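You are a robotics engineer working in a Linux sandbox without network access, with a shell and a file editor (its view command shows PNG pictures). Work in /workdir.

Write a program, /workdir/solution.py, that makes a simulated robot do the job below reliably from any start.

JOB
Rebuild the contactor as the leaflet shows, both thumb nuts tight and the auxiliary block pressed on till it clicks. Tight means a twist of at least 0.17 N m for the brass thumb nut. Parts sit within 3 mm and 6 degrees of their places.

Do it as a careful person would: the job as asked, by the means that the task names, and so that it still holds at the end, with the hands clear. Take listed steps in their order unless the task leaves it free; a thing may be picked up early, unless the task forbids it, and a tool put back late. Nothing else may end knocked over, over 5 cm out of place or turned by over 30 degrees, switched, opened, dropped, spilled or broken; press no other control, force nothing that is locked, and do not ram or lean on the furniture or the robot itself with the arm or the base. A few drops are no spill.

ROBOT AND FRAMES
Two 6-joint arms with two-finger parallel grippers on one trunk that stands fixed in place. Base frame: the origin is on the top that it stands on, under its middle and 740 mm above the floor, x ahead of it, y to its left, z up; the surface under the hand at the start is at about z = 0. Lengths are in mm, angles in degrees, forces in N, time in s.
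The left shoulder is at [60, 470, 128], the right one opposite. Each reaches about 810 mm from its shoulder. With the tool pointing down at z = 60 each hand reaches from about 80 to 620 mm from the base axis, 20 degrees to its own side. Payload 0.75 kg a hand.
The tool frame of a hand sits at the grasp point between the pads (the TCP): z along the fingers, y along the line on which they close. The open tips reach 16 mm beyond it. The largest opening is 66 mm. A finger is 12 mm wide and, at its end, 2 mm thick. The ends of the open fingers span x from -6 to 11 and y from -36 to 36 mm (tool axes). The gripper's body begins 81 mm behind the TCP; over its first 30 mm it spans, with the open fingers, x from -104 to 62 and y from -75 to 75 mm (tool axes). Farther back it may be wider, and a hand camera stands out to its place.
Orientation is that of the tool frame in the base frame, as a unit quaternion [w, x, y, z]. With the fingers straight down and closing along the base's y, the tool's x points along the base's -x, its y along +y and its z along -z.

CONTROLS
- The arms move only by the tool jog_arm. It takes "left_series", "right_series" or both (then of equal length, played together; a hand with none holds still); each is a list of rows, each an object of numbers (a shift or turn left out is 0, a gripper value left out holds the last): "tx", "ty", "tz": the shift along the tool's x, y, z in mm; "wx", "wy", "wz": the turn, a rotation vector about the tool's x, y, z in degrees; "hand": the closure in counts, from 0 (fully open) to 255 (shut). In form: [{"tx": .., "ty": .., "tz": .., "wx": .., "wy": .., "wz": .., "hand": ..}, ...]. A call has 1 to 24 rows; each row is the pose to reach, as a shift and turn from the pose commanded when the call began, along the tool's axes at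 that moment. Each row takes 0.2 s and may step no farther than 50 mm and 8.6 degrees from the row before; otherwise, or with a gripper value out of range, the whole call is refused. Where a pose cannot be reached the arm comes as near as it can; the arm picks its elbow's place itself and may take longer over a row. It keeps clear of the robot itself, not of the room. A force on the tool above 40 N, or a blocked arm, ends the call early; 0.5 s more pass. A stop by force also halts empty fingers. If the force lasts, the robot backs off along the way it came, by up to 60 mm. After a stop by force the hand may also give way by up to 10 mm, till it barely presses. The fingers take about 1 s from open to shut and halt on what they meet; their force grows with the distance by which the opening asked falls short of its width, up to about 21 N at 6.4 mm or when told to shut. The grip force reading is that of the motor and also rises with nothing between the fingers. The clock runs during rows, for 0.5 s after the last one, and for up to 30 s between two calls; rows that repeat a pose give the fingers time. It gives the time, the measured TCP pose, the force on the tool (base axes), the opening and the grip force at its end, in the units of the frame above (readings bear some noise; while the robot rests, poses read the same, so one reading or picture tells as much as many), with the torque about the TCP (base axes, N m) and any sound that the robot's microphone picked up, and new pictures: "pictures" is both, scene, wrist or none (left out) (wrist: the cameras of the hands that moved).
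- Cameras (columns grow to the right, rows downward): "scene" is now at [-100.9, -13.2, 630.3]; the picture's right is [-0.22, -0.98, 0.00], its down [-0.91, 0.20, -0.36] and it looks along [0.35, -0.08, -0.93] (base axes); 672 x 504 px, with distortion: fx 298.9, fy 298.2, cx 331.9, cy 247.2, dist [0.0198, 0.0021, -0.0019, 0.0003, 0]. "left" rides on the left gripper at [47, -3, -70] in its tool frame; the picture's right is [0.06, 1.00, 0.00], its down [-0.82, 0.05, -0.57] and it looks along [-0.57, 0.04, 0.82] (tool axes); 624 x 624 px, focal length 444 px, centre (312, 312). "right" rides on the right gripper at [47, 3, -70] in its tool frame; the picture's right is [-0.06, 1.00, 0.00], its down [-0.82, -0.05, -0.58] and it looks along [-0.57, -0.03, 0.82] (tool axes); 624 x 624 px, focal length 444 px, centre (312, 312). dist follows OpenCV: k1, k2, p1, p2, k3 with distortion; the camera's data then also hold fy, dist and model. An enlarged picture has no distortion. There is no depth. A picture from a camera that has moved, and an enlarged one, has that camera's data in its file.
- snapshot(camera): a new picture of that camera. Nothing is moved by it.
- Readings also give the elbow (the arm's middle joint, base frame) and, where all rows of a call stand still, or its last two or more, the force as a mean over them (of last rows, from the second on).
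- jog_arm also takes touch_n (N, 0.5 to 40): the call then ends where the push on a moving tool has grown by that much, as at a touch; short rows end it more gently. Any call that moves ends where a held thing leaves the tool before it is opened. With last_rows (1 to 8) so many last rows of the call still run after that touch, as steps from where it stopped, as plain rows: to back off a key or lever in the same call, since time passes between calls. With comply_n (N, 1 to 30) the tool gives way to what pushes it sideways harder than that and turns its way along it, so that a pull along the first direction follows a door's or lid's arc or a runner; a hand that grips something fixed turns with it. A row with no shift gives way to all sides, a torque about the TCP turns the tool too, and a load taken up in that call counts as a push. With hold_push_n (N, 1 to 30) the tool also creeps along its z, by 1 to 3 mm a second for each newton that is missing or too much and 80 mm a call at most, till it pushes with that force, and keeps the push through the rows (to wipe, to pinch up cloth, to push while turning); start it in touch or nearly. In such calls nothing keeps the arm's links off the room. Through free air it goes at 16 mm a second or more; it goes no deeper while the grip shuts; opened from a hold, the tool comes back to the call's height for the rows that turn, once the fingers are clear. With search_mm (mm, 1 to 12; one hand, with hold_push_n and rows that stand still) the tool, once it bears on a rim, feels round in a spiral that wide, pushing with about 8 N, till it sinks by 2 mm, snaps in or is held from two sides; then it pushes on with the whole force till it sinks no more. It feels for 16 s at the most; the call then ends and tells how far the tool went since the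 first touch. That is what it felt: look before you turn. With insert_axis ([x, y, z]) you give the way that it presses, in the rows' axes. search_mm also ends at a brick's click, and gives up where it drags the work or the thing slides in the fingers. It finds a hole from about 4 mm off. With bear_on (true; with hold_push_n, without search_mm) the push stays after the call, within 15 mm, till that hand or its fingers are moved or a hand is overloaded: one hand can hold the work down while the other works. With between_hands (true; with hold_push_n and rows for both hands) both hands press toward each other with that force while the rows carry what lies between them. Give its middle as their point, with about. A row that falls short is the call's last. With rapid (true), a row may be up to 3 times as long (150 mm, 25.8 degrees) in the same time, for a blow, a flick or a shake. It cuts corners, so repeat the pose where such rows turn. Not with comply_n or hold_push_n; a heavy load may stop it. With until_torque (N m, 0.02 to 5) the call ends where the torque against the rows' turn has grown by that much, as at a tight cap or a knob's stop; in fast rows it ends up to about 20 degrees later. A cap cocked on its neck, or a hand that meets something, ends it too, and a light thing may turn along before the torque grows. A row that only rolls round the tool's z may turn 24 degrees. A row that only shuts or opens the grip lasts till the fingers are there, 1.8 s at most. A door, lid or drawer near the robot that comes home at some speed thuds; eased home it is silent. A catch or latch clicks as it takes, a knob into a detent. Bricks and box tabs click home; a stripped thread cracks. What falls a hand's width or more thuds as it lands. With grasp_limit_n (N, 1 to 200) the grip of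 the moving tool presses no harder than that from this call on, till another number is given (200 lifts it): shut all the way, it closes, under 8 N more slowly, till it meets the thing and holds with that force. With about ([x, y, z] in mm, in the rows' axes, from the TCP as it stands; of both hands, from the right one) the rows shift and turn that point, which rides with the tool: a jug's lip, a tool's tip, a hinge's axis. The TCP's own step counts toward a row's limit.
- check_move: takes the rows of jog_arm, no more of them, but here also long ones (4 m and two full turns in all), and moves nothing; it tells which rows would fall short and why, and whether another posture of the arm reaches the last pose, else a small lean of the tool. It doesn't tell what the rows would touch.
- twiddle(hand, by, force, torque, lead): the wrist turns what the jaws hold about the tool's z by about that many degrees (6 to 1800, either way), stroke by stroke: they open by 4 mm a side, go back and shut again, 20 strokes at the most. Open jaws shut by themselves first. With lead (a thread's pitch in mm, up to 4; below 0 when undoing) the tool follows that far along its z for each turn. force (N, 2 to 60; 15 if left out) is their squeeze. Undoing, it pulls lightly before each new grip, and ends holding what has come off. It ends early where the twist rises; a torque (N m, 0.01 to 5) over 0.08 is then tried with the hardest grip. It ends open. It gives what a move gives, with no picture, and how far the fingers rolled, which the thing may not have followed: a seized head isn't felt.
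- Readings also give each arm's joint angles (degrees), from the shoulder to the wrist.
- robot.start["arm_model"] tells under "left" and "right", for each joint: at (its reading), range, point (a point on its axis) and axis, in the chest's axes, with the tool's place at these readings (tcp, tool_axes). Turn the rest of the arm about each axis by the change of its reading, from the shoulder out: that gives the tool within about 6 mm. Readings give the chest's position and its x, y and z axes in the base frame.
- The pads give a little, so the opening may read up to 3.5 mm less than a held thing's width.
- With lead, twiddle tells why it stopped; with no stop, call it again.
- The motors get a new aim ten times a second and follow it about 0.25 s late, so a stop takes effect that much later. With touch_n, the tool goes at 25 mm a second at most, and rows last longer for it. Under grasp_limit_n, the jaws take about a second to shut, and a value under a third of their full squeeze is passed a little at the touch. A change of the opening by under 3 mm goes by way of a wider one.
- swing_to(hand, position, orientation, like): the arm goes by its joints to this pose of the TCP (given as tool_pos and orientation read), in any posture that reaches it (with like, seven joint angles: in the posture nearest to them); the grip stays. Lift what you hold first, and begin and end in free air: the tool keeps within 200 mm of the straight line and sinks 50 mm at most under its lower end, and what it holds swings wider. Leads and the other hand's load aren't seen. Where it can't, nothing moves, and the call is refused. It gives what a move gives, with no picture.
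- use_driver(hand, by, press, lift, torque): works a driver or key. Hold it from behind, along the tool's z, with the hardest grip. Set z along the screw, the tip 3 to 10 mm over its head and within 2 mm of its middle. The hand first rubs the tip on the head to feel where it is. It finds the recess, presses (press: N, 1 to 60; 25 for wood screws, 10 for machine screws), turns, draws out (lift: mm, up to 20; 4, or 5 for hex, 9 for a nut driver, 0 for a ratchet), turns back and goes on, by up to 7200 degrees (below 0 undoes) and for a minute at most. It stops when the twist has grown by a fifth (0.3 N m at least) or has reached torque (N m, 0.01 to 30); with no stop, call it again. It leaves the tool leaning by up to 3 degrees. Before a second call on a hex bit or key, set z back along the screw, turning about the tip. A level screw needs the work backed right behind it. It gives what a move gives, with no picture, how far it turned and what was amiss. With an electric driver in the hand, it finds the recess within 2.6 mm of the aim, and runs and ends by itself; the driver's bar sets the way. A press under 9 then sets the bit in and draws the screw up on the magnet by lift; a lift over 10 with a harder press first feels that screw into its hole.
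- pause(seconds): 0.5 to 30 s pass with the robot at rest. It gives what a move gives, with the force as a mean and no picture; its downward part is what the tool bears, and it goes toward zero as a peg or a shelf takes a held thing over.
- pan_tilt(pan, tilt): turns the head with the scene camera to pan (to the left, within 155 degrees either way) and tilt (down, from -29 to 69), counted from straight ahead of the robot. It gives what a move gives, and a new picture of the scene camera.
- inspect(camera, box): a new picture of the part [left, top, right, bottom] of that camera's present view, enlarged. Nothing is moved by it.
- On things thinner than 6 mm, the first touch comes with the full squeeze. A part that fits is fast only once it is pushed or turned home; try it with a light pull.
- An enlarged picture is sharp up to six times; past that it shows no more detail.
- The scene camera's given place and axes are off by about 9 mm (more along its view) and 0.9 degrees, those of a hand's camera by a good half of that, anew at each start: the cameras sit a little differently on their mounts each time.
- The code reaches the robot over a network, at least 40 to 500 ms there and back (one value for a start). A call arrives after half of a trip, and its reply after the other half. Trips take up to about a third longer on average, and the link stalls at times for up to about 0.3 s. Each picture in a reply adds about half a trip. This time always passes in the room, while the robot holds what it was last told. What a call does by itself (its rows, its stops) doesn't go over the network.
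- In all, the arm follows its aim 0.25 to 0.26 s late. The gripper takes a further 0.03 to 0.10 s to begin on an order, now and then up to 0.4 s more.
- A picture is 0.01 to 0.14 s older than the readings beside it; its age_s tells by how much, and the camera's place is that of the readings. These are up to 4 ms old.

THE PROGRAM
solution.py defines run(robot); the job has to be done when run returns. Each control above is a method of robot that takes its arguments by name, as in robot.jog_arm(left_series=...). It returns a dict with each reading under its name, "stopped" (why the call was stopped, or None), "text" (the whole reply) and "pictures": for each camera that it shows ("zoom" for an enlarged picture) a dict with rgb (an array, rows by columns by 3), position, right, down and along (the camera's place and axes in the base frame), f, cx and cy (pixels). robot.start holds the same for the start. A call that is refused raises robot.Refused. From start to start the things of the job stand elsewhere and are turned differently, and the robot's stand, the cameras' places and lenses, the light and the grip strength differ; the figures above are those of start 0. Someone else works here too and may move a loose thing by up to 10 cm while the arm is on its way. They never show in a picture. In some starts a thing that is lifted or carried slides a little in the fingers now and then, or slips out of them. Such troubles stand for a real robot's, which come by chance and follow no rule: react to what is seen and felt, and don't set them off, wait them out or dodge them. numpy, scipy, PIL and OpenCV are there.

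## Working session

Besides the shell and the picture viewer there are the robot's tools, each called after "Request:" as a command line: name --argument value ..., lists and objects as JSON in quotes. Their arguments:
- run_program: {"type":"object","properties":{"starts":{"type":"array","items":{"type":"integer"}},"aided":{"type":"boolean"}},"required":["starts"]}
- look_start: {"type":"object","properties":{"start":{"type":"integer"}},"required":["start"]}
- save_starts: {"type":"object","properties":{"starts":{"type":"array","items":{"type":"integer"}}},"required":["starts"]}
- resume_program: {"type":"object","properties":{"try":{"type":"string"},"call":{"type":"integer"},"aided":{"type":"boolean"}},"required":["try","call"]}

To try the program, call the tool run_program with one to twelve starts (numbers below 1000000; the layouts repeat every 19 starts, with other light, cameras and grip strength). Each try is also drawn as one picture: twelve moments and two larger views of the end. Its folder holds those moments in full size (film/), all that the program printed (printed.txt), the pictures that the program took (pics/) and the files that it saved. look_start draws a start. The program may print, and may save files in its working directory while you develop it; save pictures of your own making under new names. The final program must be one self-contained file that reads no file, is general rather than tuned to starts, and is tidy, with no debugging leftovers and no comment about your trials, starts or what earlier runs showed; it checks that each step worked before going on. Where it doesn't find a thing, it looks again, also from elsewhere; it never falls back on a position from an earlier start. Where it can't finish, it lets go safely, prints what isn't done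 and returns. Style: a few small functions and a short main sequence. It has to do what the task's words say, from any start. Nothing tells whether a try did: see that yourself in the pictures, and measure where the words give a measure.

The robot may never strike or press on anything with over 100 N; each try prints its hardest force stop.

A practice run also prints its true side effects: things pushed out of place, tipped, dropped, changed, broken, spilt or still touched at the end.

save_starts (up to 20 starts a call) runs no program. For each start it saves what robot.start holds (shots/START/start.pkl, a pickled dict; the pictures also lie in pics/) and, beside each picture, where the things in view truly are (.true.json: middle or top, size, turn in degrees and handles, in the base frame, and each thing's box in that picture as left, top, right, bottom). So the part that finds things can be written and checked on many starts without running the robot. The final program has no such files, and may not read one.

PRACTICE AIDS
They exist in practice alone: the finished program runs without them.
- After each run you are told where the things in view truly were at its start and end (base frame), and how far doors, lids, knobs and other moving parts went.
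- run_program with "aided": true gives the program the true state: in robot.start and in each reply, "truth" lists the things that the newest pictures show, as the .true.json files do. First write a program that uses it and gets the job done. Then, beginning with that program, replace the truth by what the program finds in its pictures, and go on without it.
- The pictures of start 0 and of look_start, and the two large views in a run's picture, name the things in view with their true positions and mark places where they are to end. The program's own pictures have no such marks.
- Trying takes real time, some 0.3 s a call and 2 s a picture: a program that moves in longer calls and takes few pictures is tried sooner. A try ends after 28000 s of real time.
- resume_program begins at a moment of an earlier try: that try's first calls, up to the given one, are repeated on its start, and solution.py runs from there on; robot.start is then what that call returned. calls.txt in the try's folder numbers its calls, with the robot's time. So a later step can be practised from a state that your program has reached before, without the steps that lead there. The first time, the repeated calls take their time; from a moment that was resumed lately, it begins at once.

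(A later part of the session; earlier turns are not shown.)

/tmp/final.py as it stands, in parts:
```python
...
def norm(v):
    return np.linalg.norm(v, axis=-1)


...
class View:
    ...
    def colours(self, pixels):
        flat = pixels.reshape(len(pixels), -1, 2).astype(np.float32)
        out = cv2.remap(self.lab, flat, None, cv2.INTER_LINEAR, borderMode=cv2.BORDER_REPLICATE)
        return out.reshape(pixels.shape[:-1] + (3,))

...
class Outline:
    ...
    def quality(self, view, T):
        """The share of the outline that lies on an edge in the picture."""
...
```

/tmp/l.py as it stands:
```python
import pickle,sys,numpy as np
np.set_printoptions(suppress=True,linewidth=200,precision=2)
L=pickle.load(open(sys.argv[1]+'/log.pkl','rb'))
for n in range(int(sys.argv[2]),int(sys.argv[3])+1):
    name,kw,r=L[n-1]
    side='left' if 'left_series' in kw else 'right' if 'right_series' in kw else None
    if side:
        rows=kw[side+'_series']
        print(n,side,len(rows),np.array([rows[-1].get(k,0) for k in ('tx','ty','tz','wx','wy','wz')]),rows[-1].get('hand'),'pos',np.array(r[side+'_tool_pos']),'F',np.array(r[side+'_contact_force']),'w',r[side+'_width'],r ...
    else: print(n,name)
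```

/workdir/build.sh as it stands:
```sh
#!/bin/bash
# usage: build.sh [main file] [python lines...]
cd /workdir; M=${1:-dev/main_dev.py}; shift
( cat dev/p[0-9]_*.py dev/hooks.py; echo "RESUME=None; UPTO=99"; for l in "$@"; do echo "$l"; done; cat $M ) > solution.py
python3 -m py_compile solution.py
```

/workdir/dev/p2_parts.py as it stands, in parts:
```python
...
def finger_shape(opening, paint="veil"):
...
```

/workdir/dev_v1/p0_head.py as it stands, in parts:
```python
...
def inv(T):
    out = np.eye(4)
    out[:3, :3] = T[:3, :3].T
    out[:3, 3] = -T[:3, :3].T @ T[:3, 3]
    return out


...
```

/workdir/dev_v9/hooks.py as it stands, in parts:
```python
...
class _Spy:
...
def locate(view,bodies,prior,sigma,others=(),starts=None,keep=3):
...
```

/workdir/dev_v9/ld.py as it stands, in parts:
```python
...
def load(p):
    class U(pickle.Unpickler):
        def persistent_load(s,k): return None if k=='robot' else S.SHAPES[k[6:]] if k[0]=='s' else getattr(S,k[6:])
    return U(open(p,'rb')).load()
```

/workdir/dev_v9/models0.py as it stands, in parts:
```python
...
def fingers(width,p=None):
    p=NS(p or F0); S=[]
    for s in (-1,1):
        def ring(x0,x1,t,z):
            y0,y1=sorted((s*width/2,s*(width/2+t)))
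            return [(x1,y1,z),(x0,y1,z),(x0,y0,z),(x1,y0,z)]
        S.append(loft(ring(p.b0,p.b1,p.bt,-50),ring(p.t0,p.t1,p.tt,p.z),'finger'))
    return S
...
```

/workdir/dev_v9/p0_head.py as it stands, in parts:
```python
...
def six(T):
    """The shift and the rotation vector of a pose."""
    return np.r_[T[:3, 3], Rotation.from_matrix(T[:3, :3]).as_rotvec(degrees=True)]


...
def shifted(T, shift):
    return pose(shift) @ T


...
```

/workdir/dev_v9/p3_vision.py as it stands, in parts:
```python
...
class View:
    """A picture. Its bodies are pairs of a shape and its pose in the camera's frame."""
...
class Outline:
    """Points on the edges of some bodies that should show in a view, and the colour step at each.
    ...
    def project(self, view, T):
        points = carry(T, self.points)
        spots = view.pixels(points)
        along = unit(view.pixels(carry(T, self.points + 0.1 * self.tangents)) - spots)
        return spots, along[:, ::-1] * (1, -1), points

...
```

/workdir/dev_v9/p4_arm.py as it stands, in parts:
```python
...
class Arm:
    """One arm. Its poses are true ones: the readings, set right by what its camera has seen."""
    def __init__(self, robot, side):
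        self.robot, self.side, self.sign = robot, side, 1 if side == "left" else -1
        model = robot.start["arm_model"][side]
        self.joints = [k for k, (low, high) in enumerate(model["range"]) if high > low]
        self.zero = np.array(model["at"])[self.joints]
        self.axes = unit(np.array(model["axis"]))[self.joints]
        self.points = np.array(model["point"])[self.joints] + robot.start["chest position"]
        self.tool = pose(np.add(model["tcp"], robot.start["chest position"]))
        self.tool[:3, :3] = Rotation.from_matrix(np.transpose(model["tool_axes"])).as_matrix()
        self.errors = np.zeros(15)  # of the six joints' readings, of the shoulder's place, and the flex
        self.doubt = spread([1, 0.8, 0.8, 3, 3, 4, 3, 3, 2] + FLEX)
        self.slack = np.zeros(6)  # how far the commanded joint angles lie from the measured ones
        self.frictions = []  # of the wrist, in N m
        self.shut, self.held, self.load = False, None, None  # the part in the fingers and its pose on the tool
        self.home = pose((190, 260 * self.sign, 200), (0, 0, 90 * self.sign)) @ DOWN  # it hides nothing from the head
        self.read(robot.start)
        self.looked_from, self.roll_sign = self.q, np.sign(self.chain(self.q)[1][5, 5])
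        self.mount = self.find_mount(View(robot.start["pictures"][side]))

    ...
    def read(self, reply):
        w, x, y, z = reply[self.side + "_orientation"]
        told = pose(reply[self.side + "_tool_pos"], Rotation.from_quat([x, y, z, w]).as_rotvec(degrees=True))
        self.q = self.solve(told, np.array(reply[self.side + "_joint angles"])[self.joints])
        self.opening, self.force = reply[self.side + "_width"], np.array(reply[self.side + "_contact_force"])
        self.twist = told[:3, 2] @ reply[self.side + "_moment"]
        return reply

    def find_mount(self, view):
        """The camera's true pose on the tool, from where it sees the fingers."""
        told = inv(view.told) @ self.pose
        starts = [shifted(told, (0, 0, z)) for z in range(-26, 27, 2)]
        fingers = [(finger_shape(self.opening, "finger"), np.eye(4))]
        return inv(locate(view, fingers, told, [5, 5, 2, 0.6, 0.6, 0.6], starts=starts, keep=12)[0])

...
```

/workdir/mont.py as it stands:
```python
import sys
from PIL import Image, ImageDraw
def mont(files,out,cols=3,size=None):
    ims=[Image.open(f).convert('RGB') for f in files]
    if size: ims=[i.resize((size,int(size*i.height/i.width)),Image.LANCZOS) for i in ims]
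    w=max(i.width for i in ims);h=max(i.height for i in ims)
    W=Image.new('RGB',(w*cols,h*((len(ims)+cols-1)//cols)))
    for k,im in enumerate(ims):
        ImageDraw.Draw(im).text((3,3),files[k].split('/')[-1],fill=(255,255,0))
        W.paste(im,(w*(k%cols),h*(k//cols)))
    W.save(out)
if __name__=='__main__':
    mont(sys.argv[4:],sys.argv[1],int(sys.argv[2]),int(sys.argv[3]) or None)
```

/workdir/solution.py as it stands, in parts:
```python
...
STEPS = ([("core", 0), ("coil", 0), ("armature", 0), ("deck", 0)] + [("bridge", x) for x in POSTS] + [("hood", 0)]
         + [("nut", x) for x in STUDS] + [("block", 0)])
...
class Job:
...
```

```bash
cd /workdir && cp solution.py solution_045.py && cp -r dev dev_v10 && cat > dev/main_core.py <<'E'
STEPS[:]=STEPS[:UPTO]
_bo=Job.back_off; _K=[0]
class _Stop(Exception): pass
def back_off(job):
    _K[0]+=1
    if _K[0]>=MAXM: raise _Stop()
    _bo(job)
Job.back_off=back_off
_run=run
def run(robot):
    robot=_Spy(robot)
    try:
        _run(robot)
    except _Stop: pass
    finally:
        _pk.dump(_LOG,open('log.pkl','wb'))
        print(' '*2500)
E
./build.sh dev/main_core.py 'UPTO=1; MAXM=1; _SAVE=False'; python3 - <<'E'
import glob,os,subprocess
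def L(r): return sorted(glob.glob(f'runs/045_start{r}/pics/*_left.png')+glob.glob(f'runs/045_start{r}/pics/*_right.png'),key=lambda f:int(os.path.basename(f).split('_')[0]))
subprocess.run(['python3','mont.py','/tmp/m.png','4','380']+L(117)[8:12]+L(124)[8:12]+L(116)[-36:-28])
E
```

```text
(no output)
```

View /tmp/m.png

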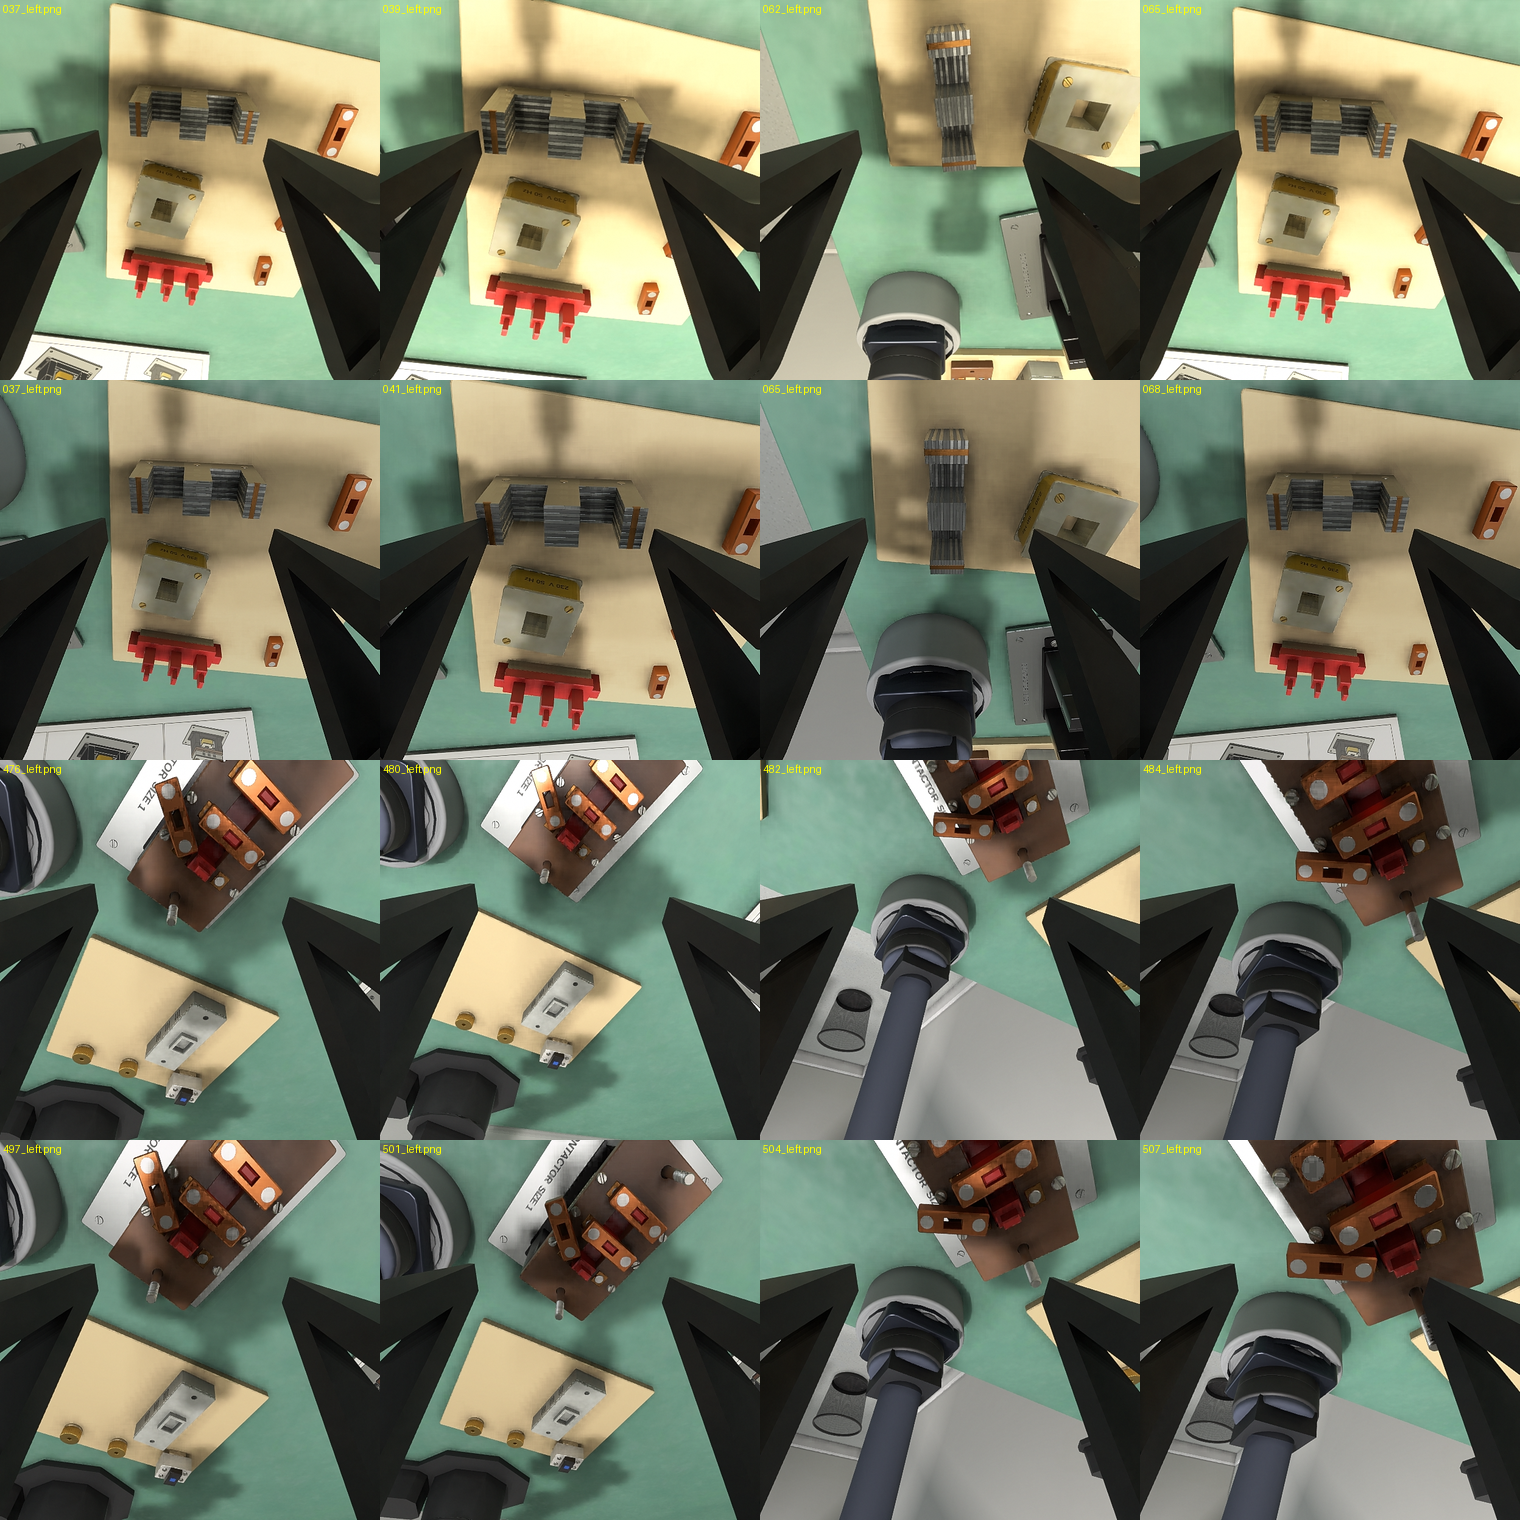

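Request:
run_program --starts '[117,124]' --aided true

```text
start 117: the program ran to its end; ended at 74 s after 37 calls; force stops 0; side effects: ct core is still touched; picture: runs/046_start117/film.png
truly, at the start (base frame, mm): contactor base middle [158.0, 60.0, 57.0], turned -75.0 degrees; iron core middle [40.0, 226.0, 28.0], turned -84.0 degrees; yellow coil middle [112.0, 219.0, 21.0], turned -98.0 degrees; red armature middle [188.0, 231.0, 31.0], turned -94.0 degrees; brown contact deck middle [70.0, -180.0, 16.0], turned -90.0 degrees; grey arc hood middle [160.0, -185.0, 25.0], turned -97.0 degrees; copper contact bridge middle [41.0, 322.0, 15.0], turned -85.0 degrees; copper contact bridge middle [113.0, 322.0, 15.0], turned -102.0 degrees; copper contact bridge middle [185.0, 321.0, 15.0], turned -81.0 degrees; brass thumb nut middle [63.0, -282.0, 18.0], turned -93.0 degrees; brass thumb nut middle [125.0, -285.0, 18.0], turned -93.0 degrees; white auxiliary block middle [205.0, -281.0, 27.0], turned -85.0 degrees; contactor leaflet middle [461.0, 98.0, 133.0], turned -95.0 degrees; magnet board middle [113.0, 274.0, 5.0], turned -90.0 degrees; housing board middle [136.0, -216.0, 9.0], turned -93.0 degrees
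truly, at the end (base frame, mm): contactor base middle [158.0, 60.0, 57.0], turned -75.0 degrees; iron core middle [40.0, 225.0, 28.0], turned -84.0 degrees; yellow coil middle [112.0, 219.0, 21.0], turned -98.0 degrees; red armature middle [188.0, 231.0, 31.0], turned -94.0 degrees; brown contact deck middle [70.0, -180.0, 16.0], turned -90.0 degrees; grey arc hood middle [160.0, -185.0, 25.0], turned -97.0 degrees; copper contact bridge middle [41.0, 322.0, 15.0], turned -85.0 degrees; copper contact bridge middle [113.0, 322.0, 15.0], turned -102.0 degrees; copper contact bridge middle [185.0, 321.0, 15.0], turned -81.0 degrees; brass thumb nut middle [63.0, -282.0, 18.0], turned -93.0 degrees; brass thumb nut middle [125.0, -285.0, 18.0], turned -93.0 degrees; white auxiliary block middle [205.0, -281.0, 27.0], turned -85.0 degrees; magnet board middle [113.0, 274.0, 5.0], turned -90.0 degrees; housing board middle [136.0, -216.0, 9.0], turned -93.0 degrees; contactor leaflet middle [461.0, 98.0, 133.0], turned -95.0 degrees

start 124: the program ran to its end; ended at 84 s after 39 calls; force stops 0; side effects: none; picture: runs/046_start124/film.png
truly, at the start (base frame, mm): contactor base middle [134.0, -46.0, 57.0], turned -84.0 degrees; iron core middle [28.0, 152.0, 28.0], turned -95.0 degrees; yellow coil middle [97.0, 131.0, 21.0], turned -109.0 degrees; red armature middle [174.0, 130.0, 31.0], turned -105.0 degrees; brown contact deck middle [22.0, -239.0, 16.0], turned -89.0 degrees; grey arc hood middle [112.0, -242.0, 25.0], turned -96.0 degrees; copper contact bridge middle [46.0, 246.0, 15.0], turned -96.0 degrees; copper contact bridge middle [116.0, 232.0, 15.0], turned -113.0 degrees; copper contact bridge middle [187.0, 219.0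, 15.0], turned -92.0 degrees; brass thumb nut middle [16.0, -340.0, 18.0], turned -92.0 degrees; brass thumb nut middle [78.0, -343.0, 18.0], turned -92.0 degrees; white auxiliary block middle [158.0, -338.0, 27.0], turned -84.0 degrees; contactor leaflet middle [427.0, 14.0, 133.0], turned -84.0 degrees; magnet board middle [107.0, 185.0, 5.0], turned -101.0 degrees; housing board middle [89.0, -273.0, 9.0], turned -92.0 degrees
truly, at the end (base frame, mm): contactor base middle [134.0, -46.0, 57.0], turned -84.0 degrees; iron core middle [28.0, 152.0, 28.0], turned -95.0 degrees; yellow coil middle [97.0, 131.0, 21.0], turned -109.0 degrees; red armature middle [174.0, 130.0, 31.0], turned -105.0 degrees; brown contact deck middle [22.0, -239.0, 16.0], turned -89.0 degrees; grey arc hood middle [112.0, -242.0, 25.0], turned -96.0 degrees; copper contact bridge middle [46.0, 246.0, 15.0], turned -96.0 degrees; copper contact bridge middle [116.0, 232.0, 15.0], turned -113.0 degrees; copper contact bridge middle [187.0, 219.0, 15.0], turned -92.0 degrees; brass thumb nut middle [16.0, -340.0, 18.0], turned -92.0 degrees; brass thumb nut middle [78.0, -343.0, 18.0], turned -92.0 degrees; white auxiliary block middle [158.0, -338.0, 27.0], turned -84.0 degrees; magnet board middle [107.0, 185.0, 5.0], turned -101.0 degrees; housing board middle [89.0, -273.0, 9.0], turned -92.0 degrees; contactor leaflet middle [427.0, 14.0, 133.0], turned -84.0 degrees
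```

```bash
cd /workdir && for r in 117 124; do sed -n '/errors/,$p' runs/046_start$r/printed.txt | cut -c1-200 | grep -v '^ *$' | tail -22; python3 /tmp/l.py runs/046_start$r 12 40 | grep left | cut -c1-200 | tail -14; done
```

```text
  18 errors [ 0.04 -1.   -0.89  2.79 -0.63  1.31 -0.39  3.74  1.07  1.92  1.22  0.13 -0.06 -0.21  0.02]
  20    fit base 0.85 [-11.7  -15.84   2.33  -1.75   1.17  -5.73] sd [0.02 0.03 0.07 0.04 0.04 0.02] 0.2s
  20 chi 2.56
  22    fit base 0.84 [ 1.07  1.13 -0.46  0.09  0.08 -0.07] sd [0.03 0.02 0.06 0.03 0.05 0.02] 0.2s
  22 chi 2.05
  24    fit base 0.78 [-0.81 -1.59  0.9  -0.51  0.06  0.07] sd [0.02 0.03 0.05 0.04 0.02 0.03] 0.1s
  24 chi 2.54
  26 errors [-0.15  0.22  0.02  2.25 -0.6  -5.76 -0.47 -0.28 -0.11  0.22  0.43  0.2  -0.15  0.27  0.01]
  26 ===== core 0 17
  26 lean 0
  29    fit core 0.31 [ 3.29 -3.58  0.81  0.73 -0.14  0.3 ] sd [0.17 0.1  0.16 0.17 0.32 0.17] 0.1s
  29    fit core 0.77 [  1.08  -9.69 -11.53   0.07   0.05   0.08] sd [0.08 0.05 0.1  0.11 0.16 0.09] 0.2s
  29    fit core 0.77 [  1.06  -9.71 -11.51  -0.01   0.09   0.09] sd [0.08 0.05 0.1  0.11 0.16 0.09] 0.2s
  31    fit core 0.75 [-0.79 -0.04 -0.39 -0.11  0.1   0.19] sd [0.06 0.04 0.05 0.08 0.11 0.06] 0.1s
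  33   sink [ -0.28   0.71 -24.36  -0.09   0.06  -0.18] 0 [-0.7  0.7  1.6] False
  34   sink [ -0.19  -1.01 -17.44   0.15   0.13   0.21] 0 [0.1 0.  1.4] False
  35   sink [ -0.48  -0.92 -15.03   0.39   0.12   0.18] 2.57 [-0.3  2.9 12. ] False
  36 grip [-0.73  1.02 15.05 -0.37 -0.36  0.16] [-0.3 -0.3 -1.1] 0.0
Mishap: the fingers did not get down beside the core.
  37 mishap TRUE core 40 225 foot 10 tilt 0 yaw -84
15 left 1 [0 0 0 0 0 0] None pos [125.   84.3 150.3] F [-1.4  5.1 -0.7] w 66.0 0.1 t 36.0
16 left 14 [-30.56  73.7   18.42   1.59   0.24  49.9 ] None pos [200.9  99.1 141.5] F [ 0.  -0.4  1.3] w 66.0 0.1 t 39.7
17 left 1 [0 0 0 0 0 0] None pos [200.9  99.2 141.3] F [-0.9 -0.6  0.8] w 66.0 0.2 t 40.5
18 left 8 [160.65 -43.65 -46.39   0.21  -0.02 -11.75] None pos [196.1 262.6 192.1] F [ 1.1 -2.9  1. ] w 66.0 0.2 t 42.9
27 left 24 [ -39.74 -127.43   81.73   -0.79   -0.31  -81.95] None pos [ 70.3 230.6 109.2] F [ 0.2 -0.8  1.7] w 66.0 0.1 t 64.2
28 left 5 [ 15.57  -6.07  10.89   0.28  -0.12 -12.93] None pos [ 54.3 229.   97.3] F [ 0.3 -0.4  2.2] w 66.0 0.0 t 65.8
29 left 1 [0 0 0 0 0 0] None pos [ 54.2 229.   97.2] F [0.1 1.  1.2] w 66.0 0.2 t 66.5
30 left 3 [-7.74  3.34 35.57 -0.27  0.12  0.26] None pos [ 61.3 234.1  63.4] F [-0.7 -1.   1.5] w 66.0 0.2 t 68.4
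31 left 1 [0 0 0 0 0 0] None pos [ 61.3 234.1  62.5] F [-0.9 -0.9  1.2] w 66.0 0.2 t 69.2
32 left 2 [0 0 0 0 0 0] 154.93181818181822 pos [ 61.4 234.8  62.2] F [-0.2  1.   0.6] w 26.2 0.0 t 71.0
33 left 1 [ 0.71 -2.06  7.8   0.19 -0.01  0.15] None pos [ 61.3 232.5  55.2] F [-0.7  0.7  1.6] w 26.2 0.0 t 71.8
34 left 1 [ 0.61 -0.49  6.81  0.05  0.01  0.18] None pos [ 61.2 231.   48.3] F [0.1 0.  1.4] w 26.2 0.1 t 72.6
35 left 1 [ 0.46  0.55  4.87 -0.09 -0.04 -0.07] None pos [ 61.4 231.2  45.9] F [-0.3  2.9 12. ] w 25.3 0.0 t 73.4
36 left 1 [ 0.98 -4.47 -7.29  1.32  0.52 -0.37] None pos [ 60.3 231.1  45.9] F [-0.3 -0.3 -1.1] w 25.8 0.0 t 74.2
  19 errors [-0.12 -0.51 -0.28  0.16  1.51  2.48 -2.79  2.3   0.78  2.91  0.19 -0.17 -0.01 -0.32 -0.03]
  21    fit base 0.84 [-4.41 -5.36 -3.97 -1.65  1.58  3.71] sd [0.04 0.03 0.09 0.04 0.05 0.03] 0.3s
  21 chi 2.06
  23    fit base 0.82 [-0.54 -1.53 -0.08 -0.52  0.27 -0.06] sd [0.03 0.03 0.08 0.03 0.05 0.02] 0.2s
  23 chi 3.78
  25    fit base 0.82 [ 0.8   0.74 -0.37  0.49 -0.29  0.01] sd [0.03 0.03 0.07 0.04 0.03 0.03] 0.1s
  25 chi 2.73
  26 errors [-0.49 -0.37 -0.05  2.18 -0.34  2.86  0.37 -1.47  0.12  0.34  0.19 -0.02  0.27 -0.25  0.  ]
  26 ===== core 0 15
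  26 lean 0
  29    fit core 0.85 [ 5.19 -2.41 -6.14  0.26  0.4  -0.22] sd [0.08 0.04 0.08 0.08 0.16 0.07] 0.1s
  29    fit core 0.85 [ 5.14 -2.41 -6.14  0.27  0.51 -0.24] sd [0.08 0.04 0.08 0.08 0.16 0.07] 0.2s
  31    fit core 0.79 [-0.46 -0.05 -0.15  0.05  0.12  0.03] sd [0.06 0.03 0.05 0.07 0.11 0.06] 0.1s
  33   sink [ -0.26  -1.14 -25.05   0.36  -0.23   0.16] 0 [0.5 0.3 1. ] False
  34   sink [  1.29  -0.3  -17.24   0.13   0.12  -0.06] 0 [-0.2  0.2  1.8] False
  35   sink [  1.14  -0.7  -13.43   0.25   0.12   0.05] 0 [-0.1 -0.2  1.9] False
  36   sink [  1.56  -1.55 -10.91   0.37   0.24   0.16] 1.33 [-0.9 -1.7  4.9] False
  37   sink [ 0.76 -2.6  -8.9   0.48  0.12  0.05] 2.45 [-2.1 -3.4  6.7] False
  38 grip [-0.2   3.35  9.06 -0.59  0.   -0.05] [-1.  -1.6 -1.1] 0.0
Mishap: the fingers did not get down beside the core.
  39 mishap TRUE core 28 152 foot 10 tilt 0 yaw -95
18 left 1 [ 0.68 -0.04 -3.9   0.02  0.22  0.01] None pos [174.7 -11.2 142.3] F [-1.5  3.6 -1.7] w 66.0 0.0 t 44.8
19 left 13 [259.76 -69.69 -53.6   -0.58   0.33 -16.3 ] None pos [196.5 254.5 199. ] F [ 1.7 -2.8  0.6] w 66.0 0.0 t 48.1
27 left 24 [-111.97 -148.39   96.31    0.52    0.64  -79.12] None pos [ 46.6 154.7 101.8] F [1.6 4.2 0. ] w 66.0 0.1 t 70.3
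28 left 3 [ 11.08 -12.03   4.96   0.85   0.25  -6.82] None pos [ 33.3 146.2  96.9] F [ 0.2  2.4 -1.1] w 66.0 0.0 t 71.7
29 left 1 [0 0 0 0 0 0] None pos [ 33.  145.4  97.3] F [ 0.3  3.5 -0.6] w 66.0 0.1 t 72.7
30 left 2 [-0.19 11.02 32.78 -0.1  -0.03  0.11] None pos [ 33.3 150.4  68.8] F [-0.1  0.1  1.8] w 66.0 0.1 t 74.4
31 left 1 [0 0 0 0 0 0] None pos [ 33.3 150.7  68.4] F [-0.5  0.3  1.8] w 66.0 0.1 t 75.3
32 left 2 [0 0 0 0 0 0] 154.93181818181822 pos [ 33.5 151.2  68. ] F [-0.1 -1.4  2.3] w 25.9 0.3 t 77.6
33 left 1 [ 0.38  0.22  7.95 -0.07  0.13 -0.04] None pos [ 33.1 150.3  61. ] F [0.5 0.3 1. ] w 25.9 0.0 t 78.6
34 left 1 [ 0.2   0.82  7.1  -0.21  0.14 -0.11] None pos [ 31.6 151.3  53.2] F [-0.2  0.2  1.8] w 25.9 0.0 t 79.6
35 left 1 [-0.75  0.28  4.89 -0.08 -0.07  0.04] None pos [ 31.7 150.9  49.4] F [-0.1 -0.2  1.9] w 25.8 0.1 t 80.6
36 left 1 [-0.64  0.51  3.8  -0.15 -0.06 -0.03] None pos [ 31.2 150.1  46.9] F [-0.9 -1.7  4.9] w 25.9 0.0 t 81.6
37 left 1 [-0.87  1.02  3.07 -0.22 -0.13 -0.09] None pos [ 31.9 149.   44.9] F [-2.1 -3.4  6.7] w 25.6 0.0 t 82.6
38 left 1 [ 0.31 -7.43 -9.63  2.1  -0.01  0.29] None pos [ 32.4 148.3  45.1] F [-1.  -1.6 -1.1] w 26.1 0.1 t 83.6Traceback (most recent call last):
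  File "/tmp/l.py", line 5, in <module>
    name,kw,r=L[n-1]
              ~^^^^^
IndexError: list index out of range
Traceback (most recent call last):
  File "/tmp/l.py", line 5, in <module>
    name,kw,r=L[n-1]
              ~^^^^^
IndexError: list index out of range
```

```bash
cd /workdir && for r in runs/036_start* runs/038_start*; do echo $r $(grep -m1 " grip " $r/printed.txt | cut -c1-100); done; cat > /tmp/t7.py <<'E'
import sys,json,glob,pickle,time
sys.path.insert(0,'/workdir')
from solution_045 import *
from PIL import Image
np.set_printoptions(suppress=True,precision=1,linewidth=200)
def pic(f):
    d=json.load(open(f[:-4]+'.json')); d['rgb']=np.array(Image.open(f).convert('RGB')); return d
class R: pass
r=R(); r.start=pickle.load(open('shots/105/start.pkl','rb')); a=Arm(r,'left'); told=inv(View(r.start['pictures']['left']).told)@a.pose
fs=[(finger_shape(66,'finger'),np.eye(4))]; ims=[]
for s in range(116,128):
    v=View(pic(f'runs/045_start{s}/pics/000_left.png'))
    T,_,q=locate(v,fs,told,[5,5,2,.6,.6,.6],starts=[shifted(told,(0,0,z)) for z in range(-26,27,2)],keep=12)
    print(s,round(q,2),six(T@inv(told)),six(inv(T))[:3])
    if s in (117,124):
      for f in ('000_left','039_left' if s==117 else '041_left'):
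        v=View(pic(f'runs/045_start{s}/pics/{f}.png'))
        im=(255*(v.rgb/255.)**.6).astype(np.uint8); ol=Outline(v,fs,T,[],6)
        for p in ol.project(v,T)[0]: cv2.circle(im,(int(p[0]*16),int(p[1]*16)),14,(255,0,255),-1,cv2.LINE_AA,4)
        ims.append(im[100:])
cv2.imwrite('/tmp/m.png',np.vstack([np.hstack(ims[:2]),np.hstack(ims[2:])])[...,::-1])
E
python3 /tmp/t7.py; ls runs/046_start117/film
```

```text
runs/036_start19 43 grip [-0.3 -0.62 -1.06 0.15 -0.28 -0.16] [0.3 0.8 2.1] 0.0
runs/036_start20 40 grip [ 0.35 0.98 -0.28 -0.03 -0. 0.15] [-0.3 0. 7.5] 0.0
runs/036_start21 41 grip [-1.06 -0.98 -1.19 0.19 -0.14 -0.26] [ 0.3 -0.1 0.8] 0.0
runs/036_start22 44 grip [ 0.13 0.36 -0.85 0.23 0.12 -0.07] [0.2 0.2 2.4] 0.0
runs/036_start23 41 grip [-0.93 -0. -0.89 -0.05 -0.04 0.04] [-0.3 0.8 1.9] 0.0
runs/036_start24 41 grip [ 0.85 0.33 0.11 -0.01 -0.05 -0.01] [ 0.9 -1.5 1.3] 0.0
runs/036_start26 44 grip [-1.22 1.21 -0.48 -0.26 -0.26 0.03] [-0.1 -1.6 0.8] 0.0
runs/036_start27 40 grip [-0.19 0.65 -0.1 -0.1 0.01 -0.02] [-0.5 0.5 2.1] 0.0
runs/038_start24 41 grip [ 0.72 0.25 0.04 -0.02 0.04 0.17] [-1.7 -1.2 1.9] 0.0
runs/038_start28 40 grip [ 0.63 -0.24 -0.48 -0.18 0.19 0.28] [ 0.6 -0.6 1.9] 0.0
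runs/038_start32 44 grip [ 0.1 -0.21 0.58 0.17 0.03 -0.26] [ 0.3 -0.8 0.9] 0.0
runs/038_start33 42 grip [-0.24 0.13 -0.02 -0.1 -0.16 0.06] [-0.2 -0.7 2.2] 0.0
runs/038_start34 41 grip [-1.17 0.04 -0.16 0.15 -0.16 -0.22] [-1.3 -0.1 1.4] 0.0
runs/038_start35 40 grip [-0.06 -0.37 -0.04 -0.02 0.02 -0.27] [-1. -0.2 1.9] 0.0
runs/038_start36 41 grip [ 0.35 0.37 -0.49 -0.04 0.14 -0.13] [ 0. -0.2 1.4] 0.0
runs/038_start37 45 grip [-0.14 0.02 0.2 -0.06 -0.12 0.11] [ 0.5 -0.2 2. ] 0.0
116 0.98 [-0.8 -2.5 -1.9  0.   0.3  0.6] [ 44.2  -2.4 -70.2]
117 0.83 [ 1.7  0.2  0.9  0.3 -1.1  0.6] [ 47.8  -5.2 -70.9]
118 0.91 [-2.3  1.3  7.6 -0.9  0.1 -0.2] [ 52.8  -1.4 -75.9]
119 0.87 [-2.  -2.5  6.9  0.1  0.   0. ] [ 49.3  -1.5 -77.4]
120 0.77 [ 0.2 -1.9 11.4 -0.6 -0.3  0.4] [ 52.1  -4.  -80.8]
121 0.93 [-3.1 -2.2  2.8 -0.5 -0.2  0.1] [ 47.3  -0.3 -73.9]
122 0.98 [-2.1  2.9 -2.2 -0.5  0.6 -0.5] [ 48.5  -1.4 -66.9]
123 0.98 [-2.4 -0.3  2.  -0.3 -0.1 -0.5] [ 48.3  -1.1 -72.1]
124 0.79 [-5.2  1.6  1.9 -0.4  0.9 -0.9] [ 49.8   1.7 -70.9]
125 0.92 [-3.6 -3.5  2.6  0.3 -0.5 -0.1] [ 46.2   0.2 -74.4]
126 0.98 [ 2.5  0.8  1.2 -0.2  1.1  0.1] [ 48.5  -5.9 -70.9]
127 0.96 [ 0.  -1.5  2.3 -0.   0.9  0.2] [ 47.3  -3.4 -73.1]
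00_0s.png
01_9s.png
02_16s.png
03_17s.png
04_32s.png
05_40s.png
06_53s.png
07_59s.png
08_64s.png
09_69s.png
10_74s.png
11_74s.png
```

View /tmp/m.png

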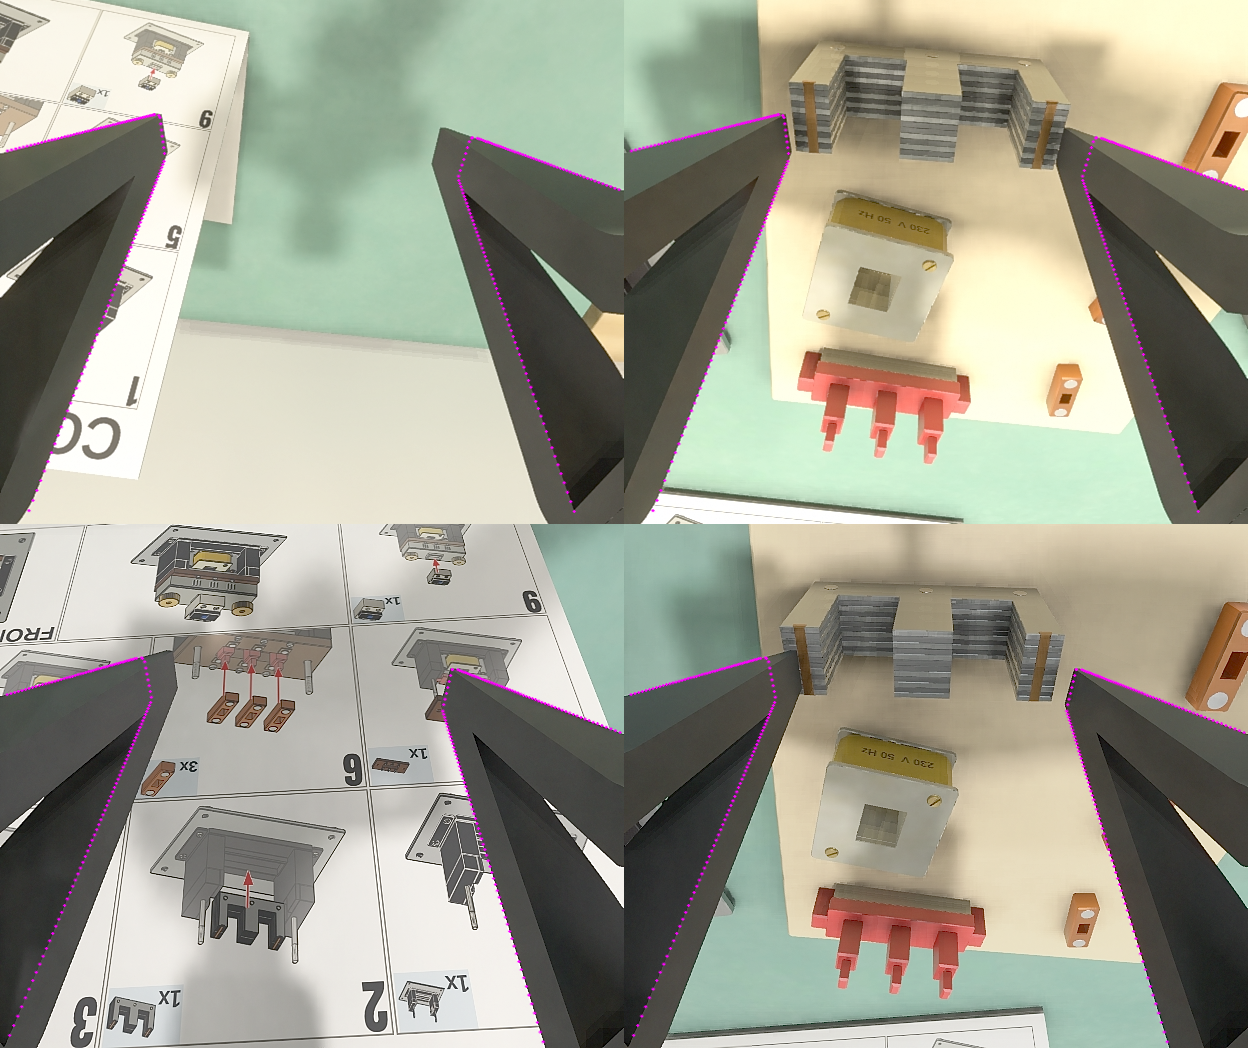

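View /workdir/runs/046_start117/film.png

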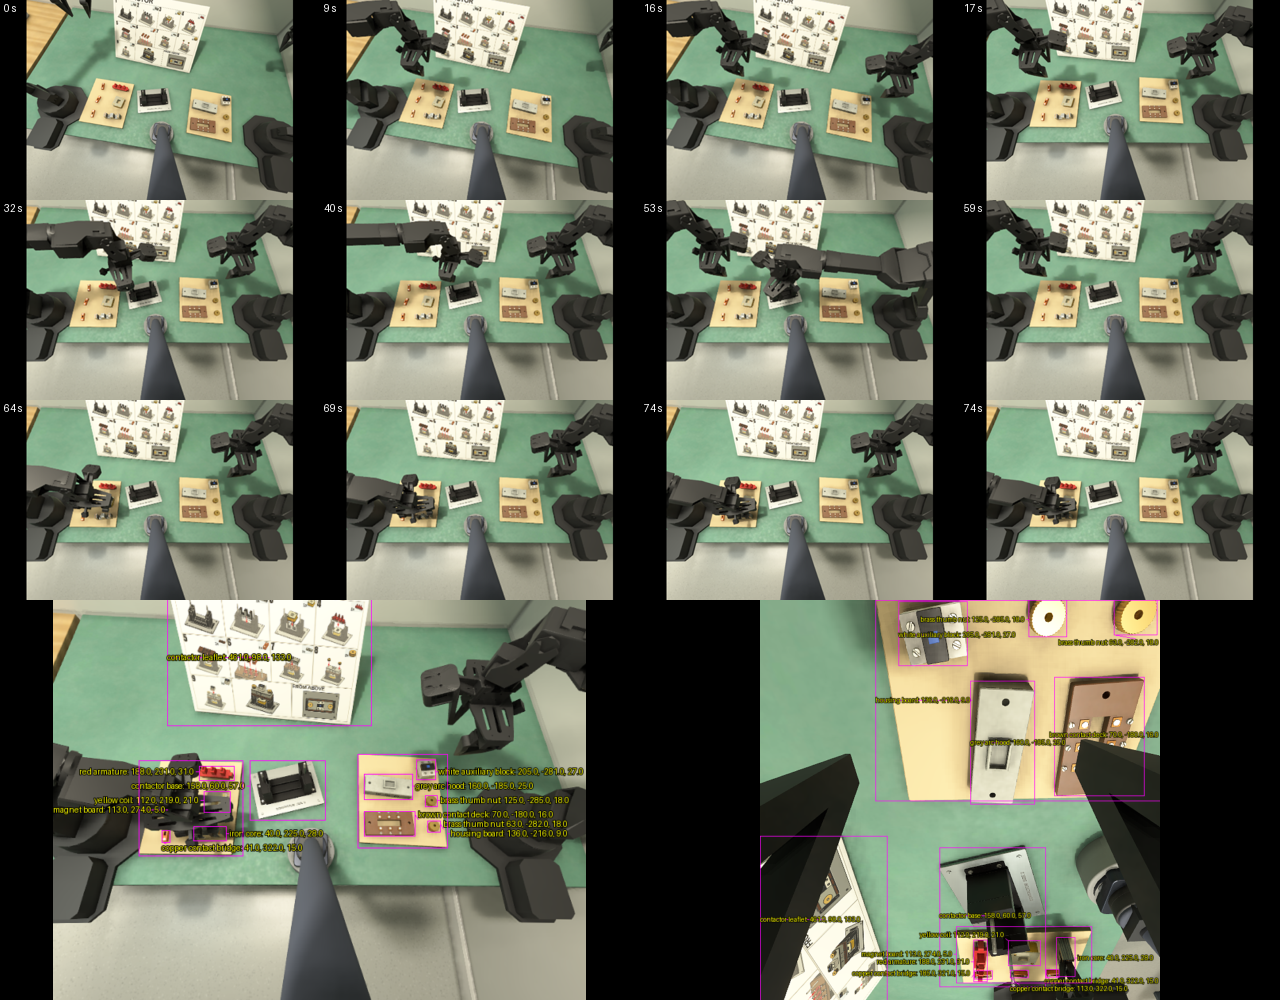

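```bash
cd /workdir && python3 - <<'E'
p='dev/p4_arm.py'; s=open(p).read()
s=s.replace('''self.find_mount(View(robot.start["pictures"][side]))''','''self.find_mount(robot.start["pictures"][side])''')
s=s.replace('''    def find_mount(self, view):
        """The camera's true pose on the tool, from where it sees the fingers."""
''','''    def find_mount(self, picture):
        """The camera's true pose on the tool, from where it sees the fingers' outlines. Their roots are cut off,
        and the darkest part of the picture is made even, so that no line within them is taken for an outline."""
        rgb = np.asarray(picture["rgb"])
        view = View(dict(picture, rgb=np.maximum(rgb, np.percentile(rgb, 10) + 20)[:520]))
''')
open(p,'w').write(s)
E
python3 final.py >/dev/null; cat > /tmp/t8.py <<'E'
import sys,json,glob,pickle,time
sys.path.insert(0,'/workdir')
from solution import *
from PIL import Image
cv2.setNumThreads(1)
np.set_printoptions(suppress=True,precision=1,linewidth=200)
def pic(f):
    d=json.load(open(f[:-4]+'.json')); d['rgb']=np.array(Image.open(f).convert('RGB')); return d
class R: pass
r=R(); r.start=pickle.load(open('shots/105/start.pkl','rb')); side=sys.argv[1]; a=Arm(r,side); p0=r.start['pictures'][side]; told=inv(View(p0).told)@a.pose; a.opening=66
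fs=[(finger_shape(66,'finger'),np.eye(4))]; out=[]; ims=[]
for f in sorted(glob.glob(f'runs/04[45]_*/pics/000_{side}.png')+glob.glob(f'shots/*/pics/000_{side}.png')):
    rgb=pic(f)['rgb']; T=inv(a.find_mount(dict(p0,rgb=rgb)))
    v=View(dict(p0,rgb=rgb[:520])); ol=Outline(v,fs,T,(),3.5); q=ol.quality(v,T)
    sp,ac,_=ol.project(v,T); c=norm(v.colours(sp+4*ac)-v.colours(sp-4*ac))
    out.append((round((c>18).mean(),2),round(q,2),f[:18],six(T@inv(told)),np.percentile(rgb,10)))
    if '117' in f or '124' in f: print(*out[-1])
out.sort(key=lambda o:o[0]); print(side,len(out))
for o in out[:4]+sorted(out,key=lambda o:o[1])[:3]: print(*o)
print(np.std([o[3] for o in out],0),np.percentile([o[4] for o in out],[0,50,100]))
E
export OMP_NUM_THREADS=1 OPENBLAS_NUM_THREADS=1; time (python3 /tmp/t8.py left > /tmp/a.txt & python3 /tmp/t8.py right > /tmp/b.txt; wait); cat /tmp/a.txt /tmp/b.txt; python3 mont.py /tmp/m.png 3 520 $(ls runs/045_start116/pics/*_left.png | awk -F/ '{n=$NF+0; if (n>=415 && n<=484) print}' | tail -9)
```

```text
0.97 0.87 runs/045_start117/ [-2.5 -3.3 11.2  0.2 -0.3 -0.6] 31.0
0.93 0.85 runs/045_start124/ [-1.6 -1.2 11.5 -0.5  0.4  0.5] 24.0
left 88
0.83 0.89 shots/10/pics/000_ [-3.2  1.5 -1.9 -0.  -0.5 -0.4] 33.0
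0.88 0.93 shots/504/pics/000 [ 0.5  2.3  4.3 -0.6  0.5  0.4] 28.0
0.91 0.93 shots/516/pics/000 [-3.1 -4.2 -7.   1.4 -0.7  0. ] 27.0
0.93 0.92 runs/044_start115/ [-0.3  3.8 -5.2 -0.4  0.9  0.3] 34.0
0.95 0.8 runs/044_start105/ [ -0.5   4.7 -19.    2.2   0.3   0.3] 37.0
0.95 0.8 shots/105/pics/000 [ -0.5   4.7 -19.    2.2   0.3   0.3] 37.0
0.95 0.84 shots/1/pics/000_l [ 0.5  0.1 10.9 -0.6  0.8  0.2] 32.0
[2.1 2.7 6.2 0.7 0.6 0.3] [19. 30. 42.]
0.97 0.87 runs/045_start117/ [  0.3   3.4 -10.4   0.3   0.7  -0.2] 35.0
0.99 0.9 runs/045_start124/ [ 1.3  1.7 12.  -1.2  0.2  0.1] 25.0
right 88
0.81 0.93 runs/044_start113/ [-5.2  1.9 -7.2  0.9 -1.9 -0.3] 30.0
0.84 0.89 runs/044_start114/ [ 3.3 -4.1  0.7  0.6  0.4 -0.2] 27.0
0.85 0.9 shots/532/pics/000 [ 1.2  1.4 -5.3  0.   0.2  0. ] 31.0
0.86 0.94 shots/5/pics/000_r [ 0.4 -3.9 -4.7  1.2 -0.4 -0.4] 12.0
0.92 0.82 shots/103/pics/000 [ -4.4   3.5 -15.4   0.3  -0.3   0.3] 23.0
0.93 0.86 runs/044_start111/ [  1.1   1.1 -10.    0.5   0.6  -0.3] 27.0
0.95 0.87 shots/500/pics/000 [-1.4  0.  12.2 -0.7 -0.2 -0.3] 17.0
[2.1 2.6 5.2 0.5 0.6 0.3] [12. 26. 38.]
real	1m11.646s
user	2m16.130s
sys	0m4.876s
```

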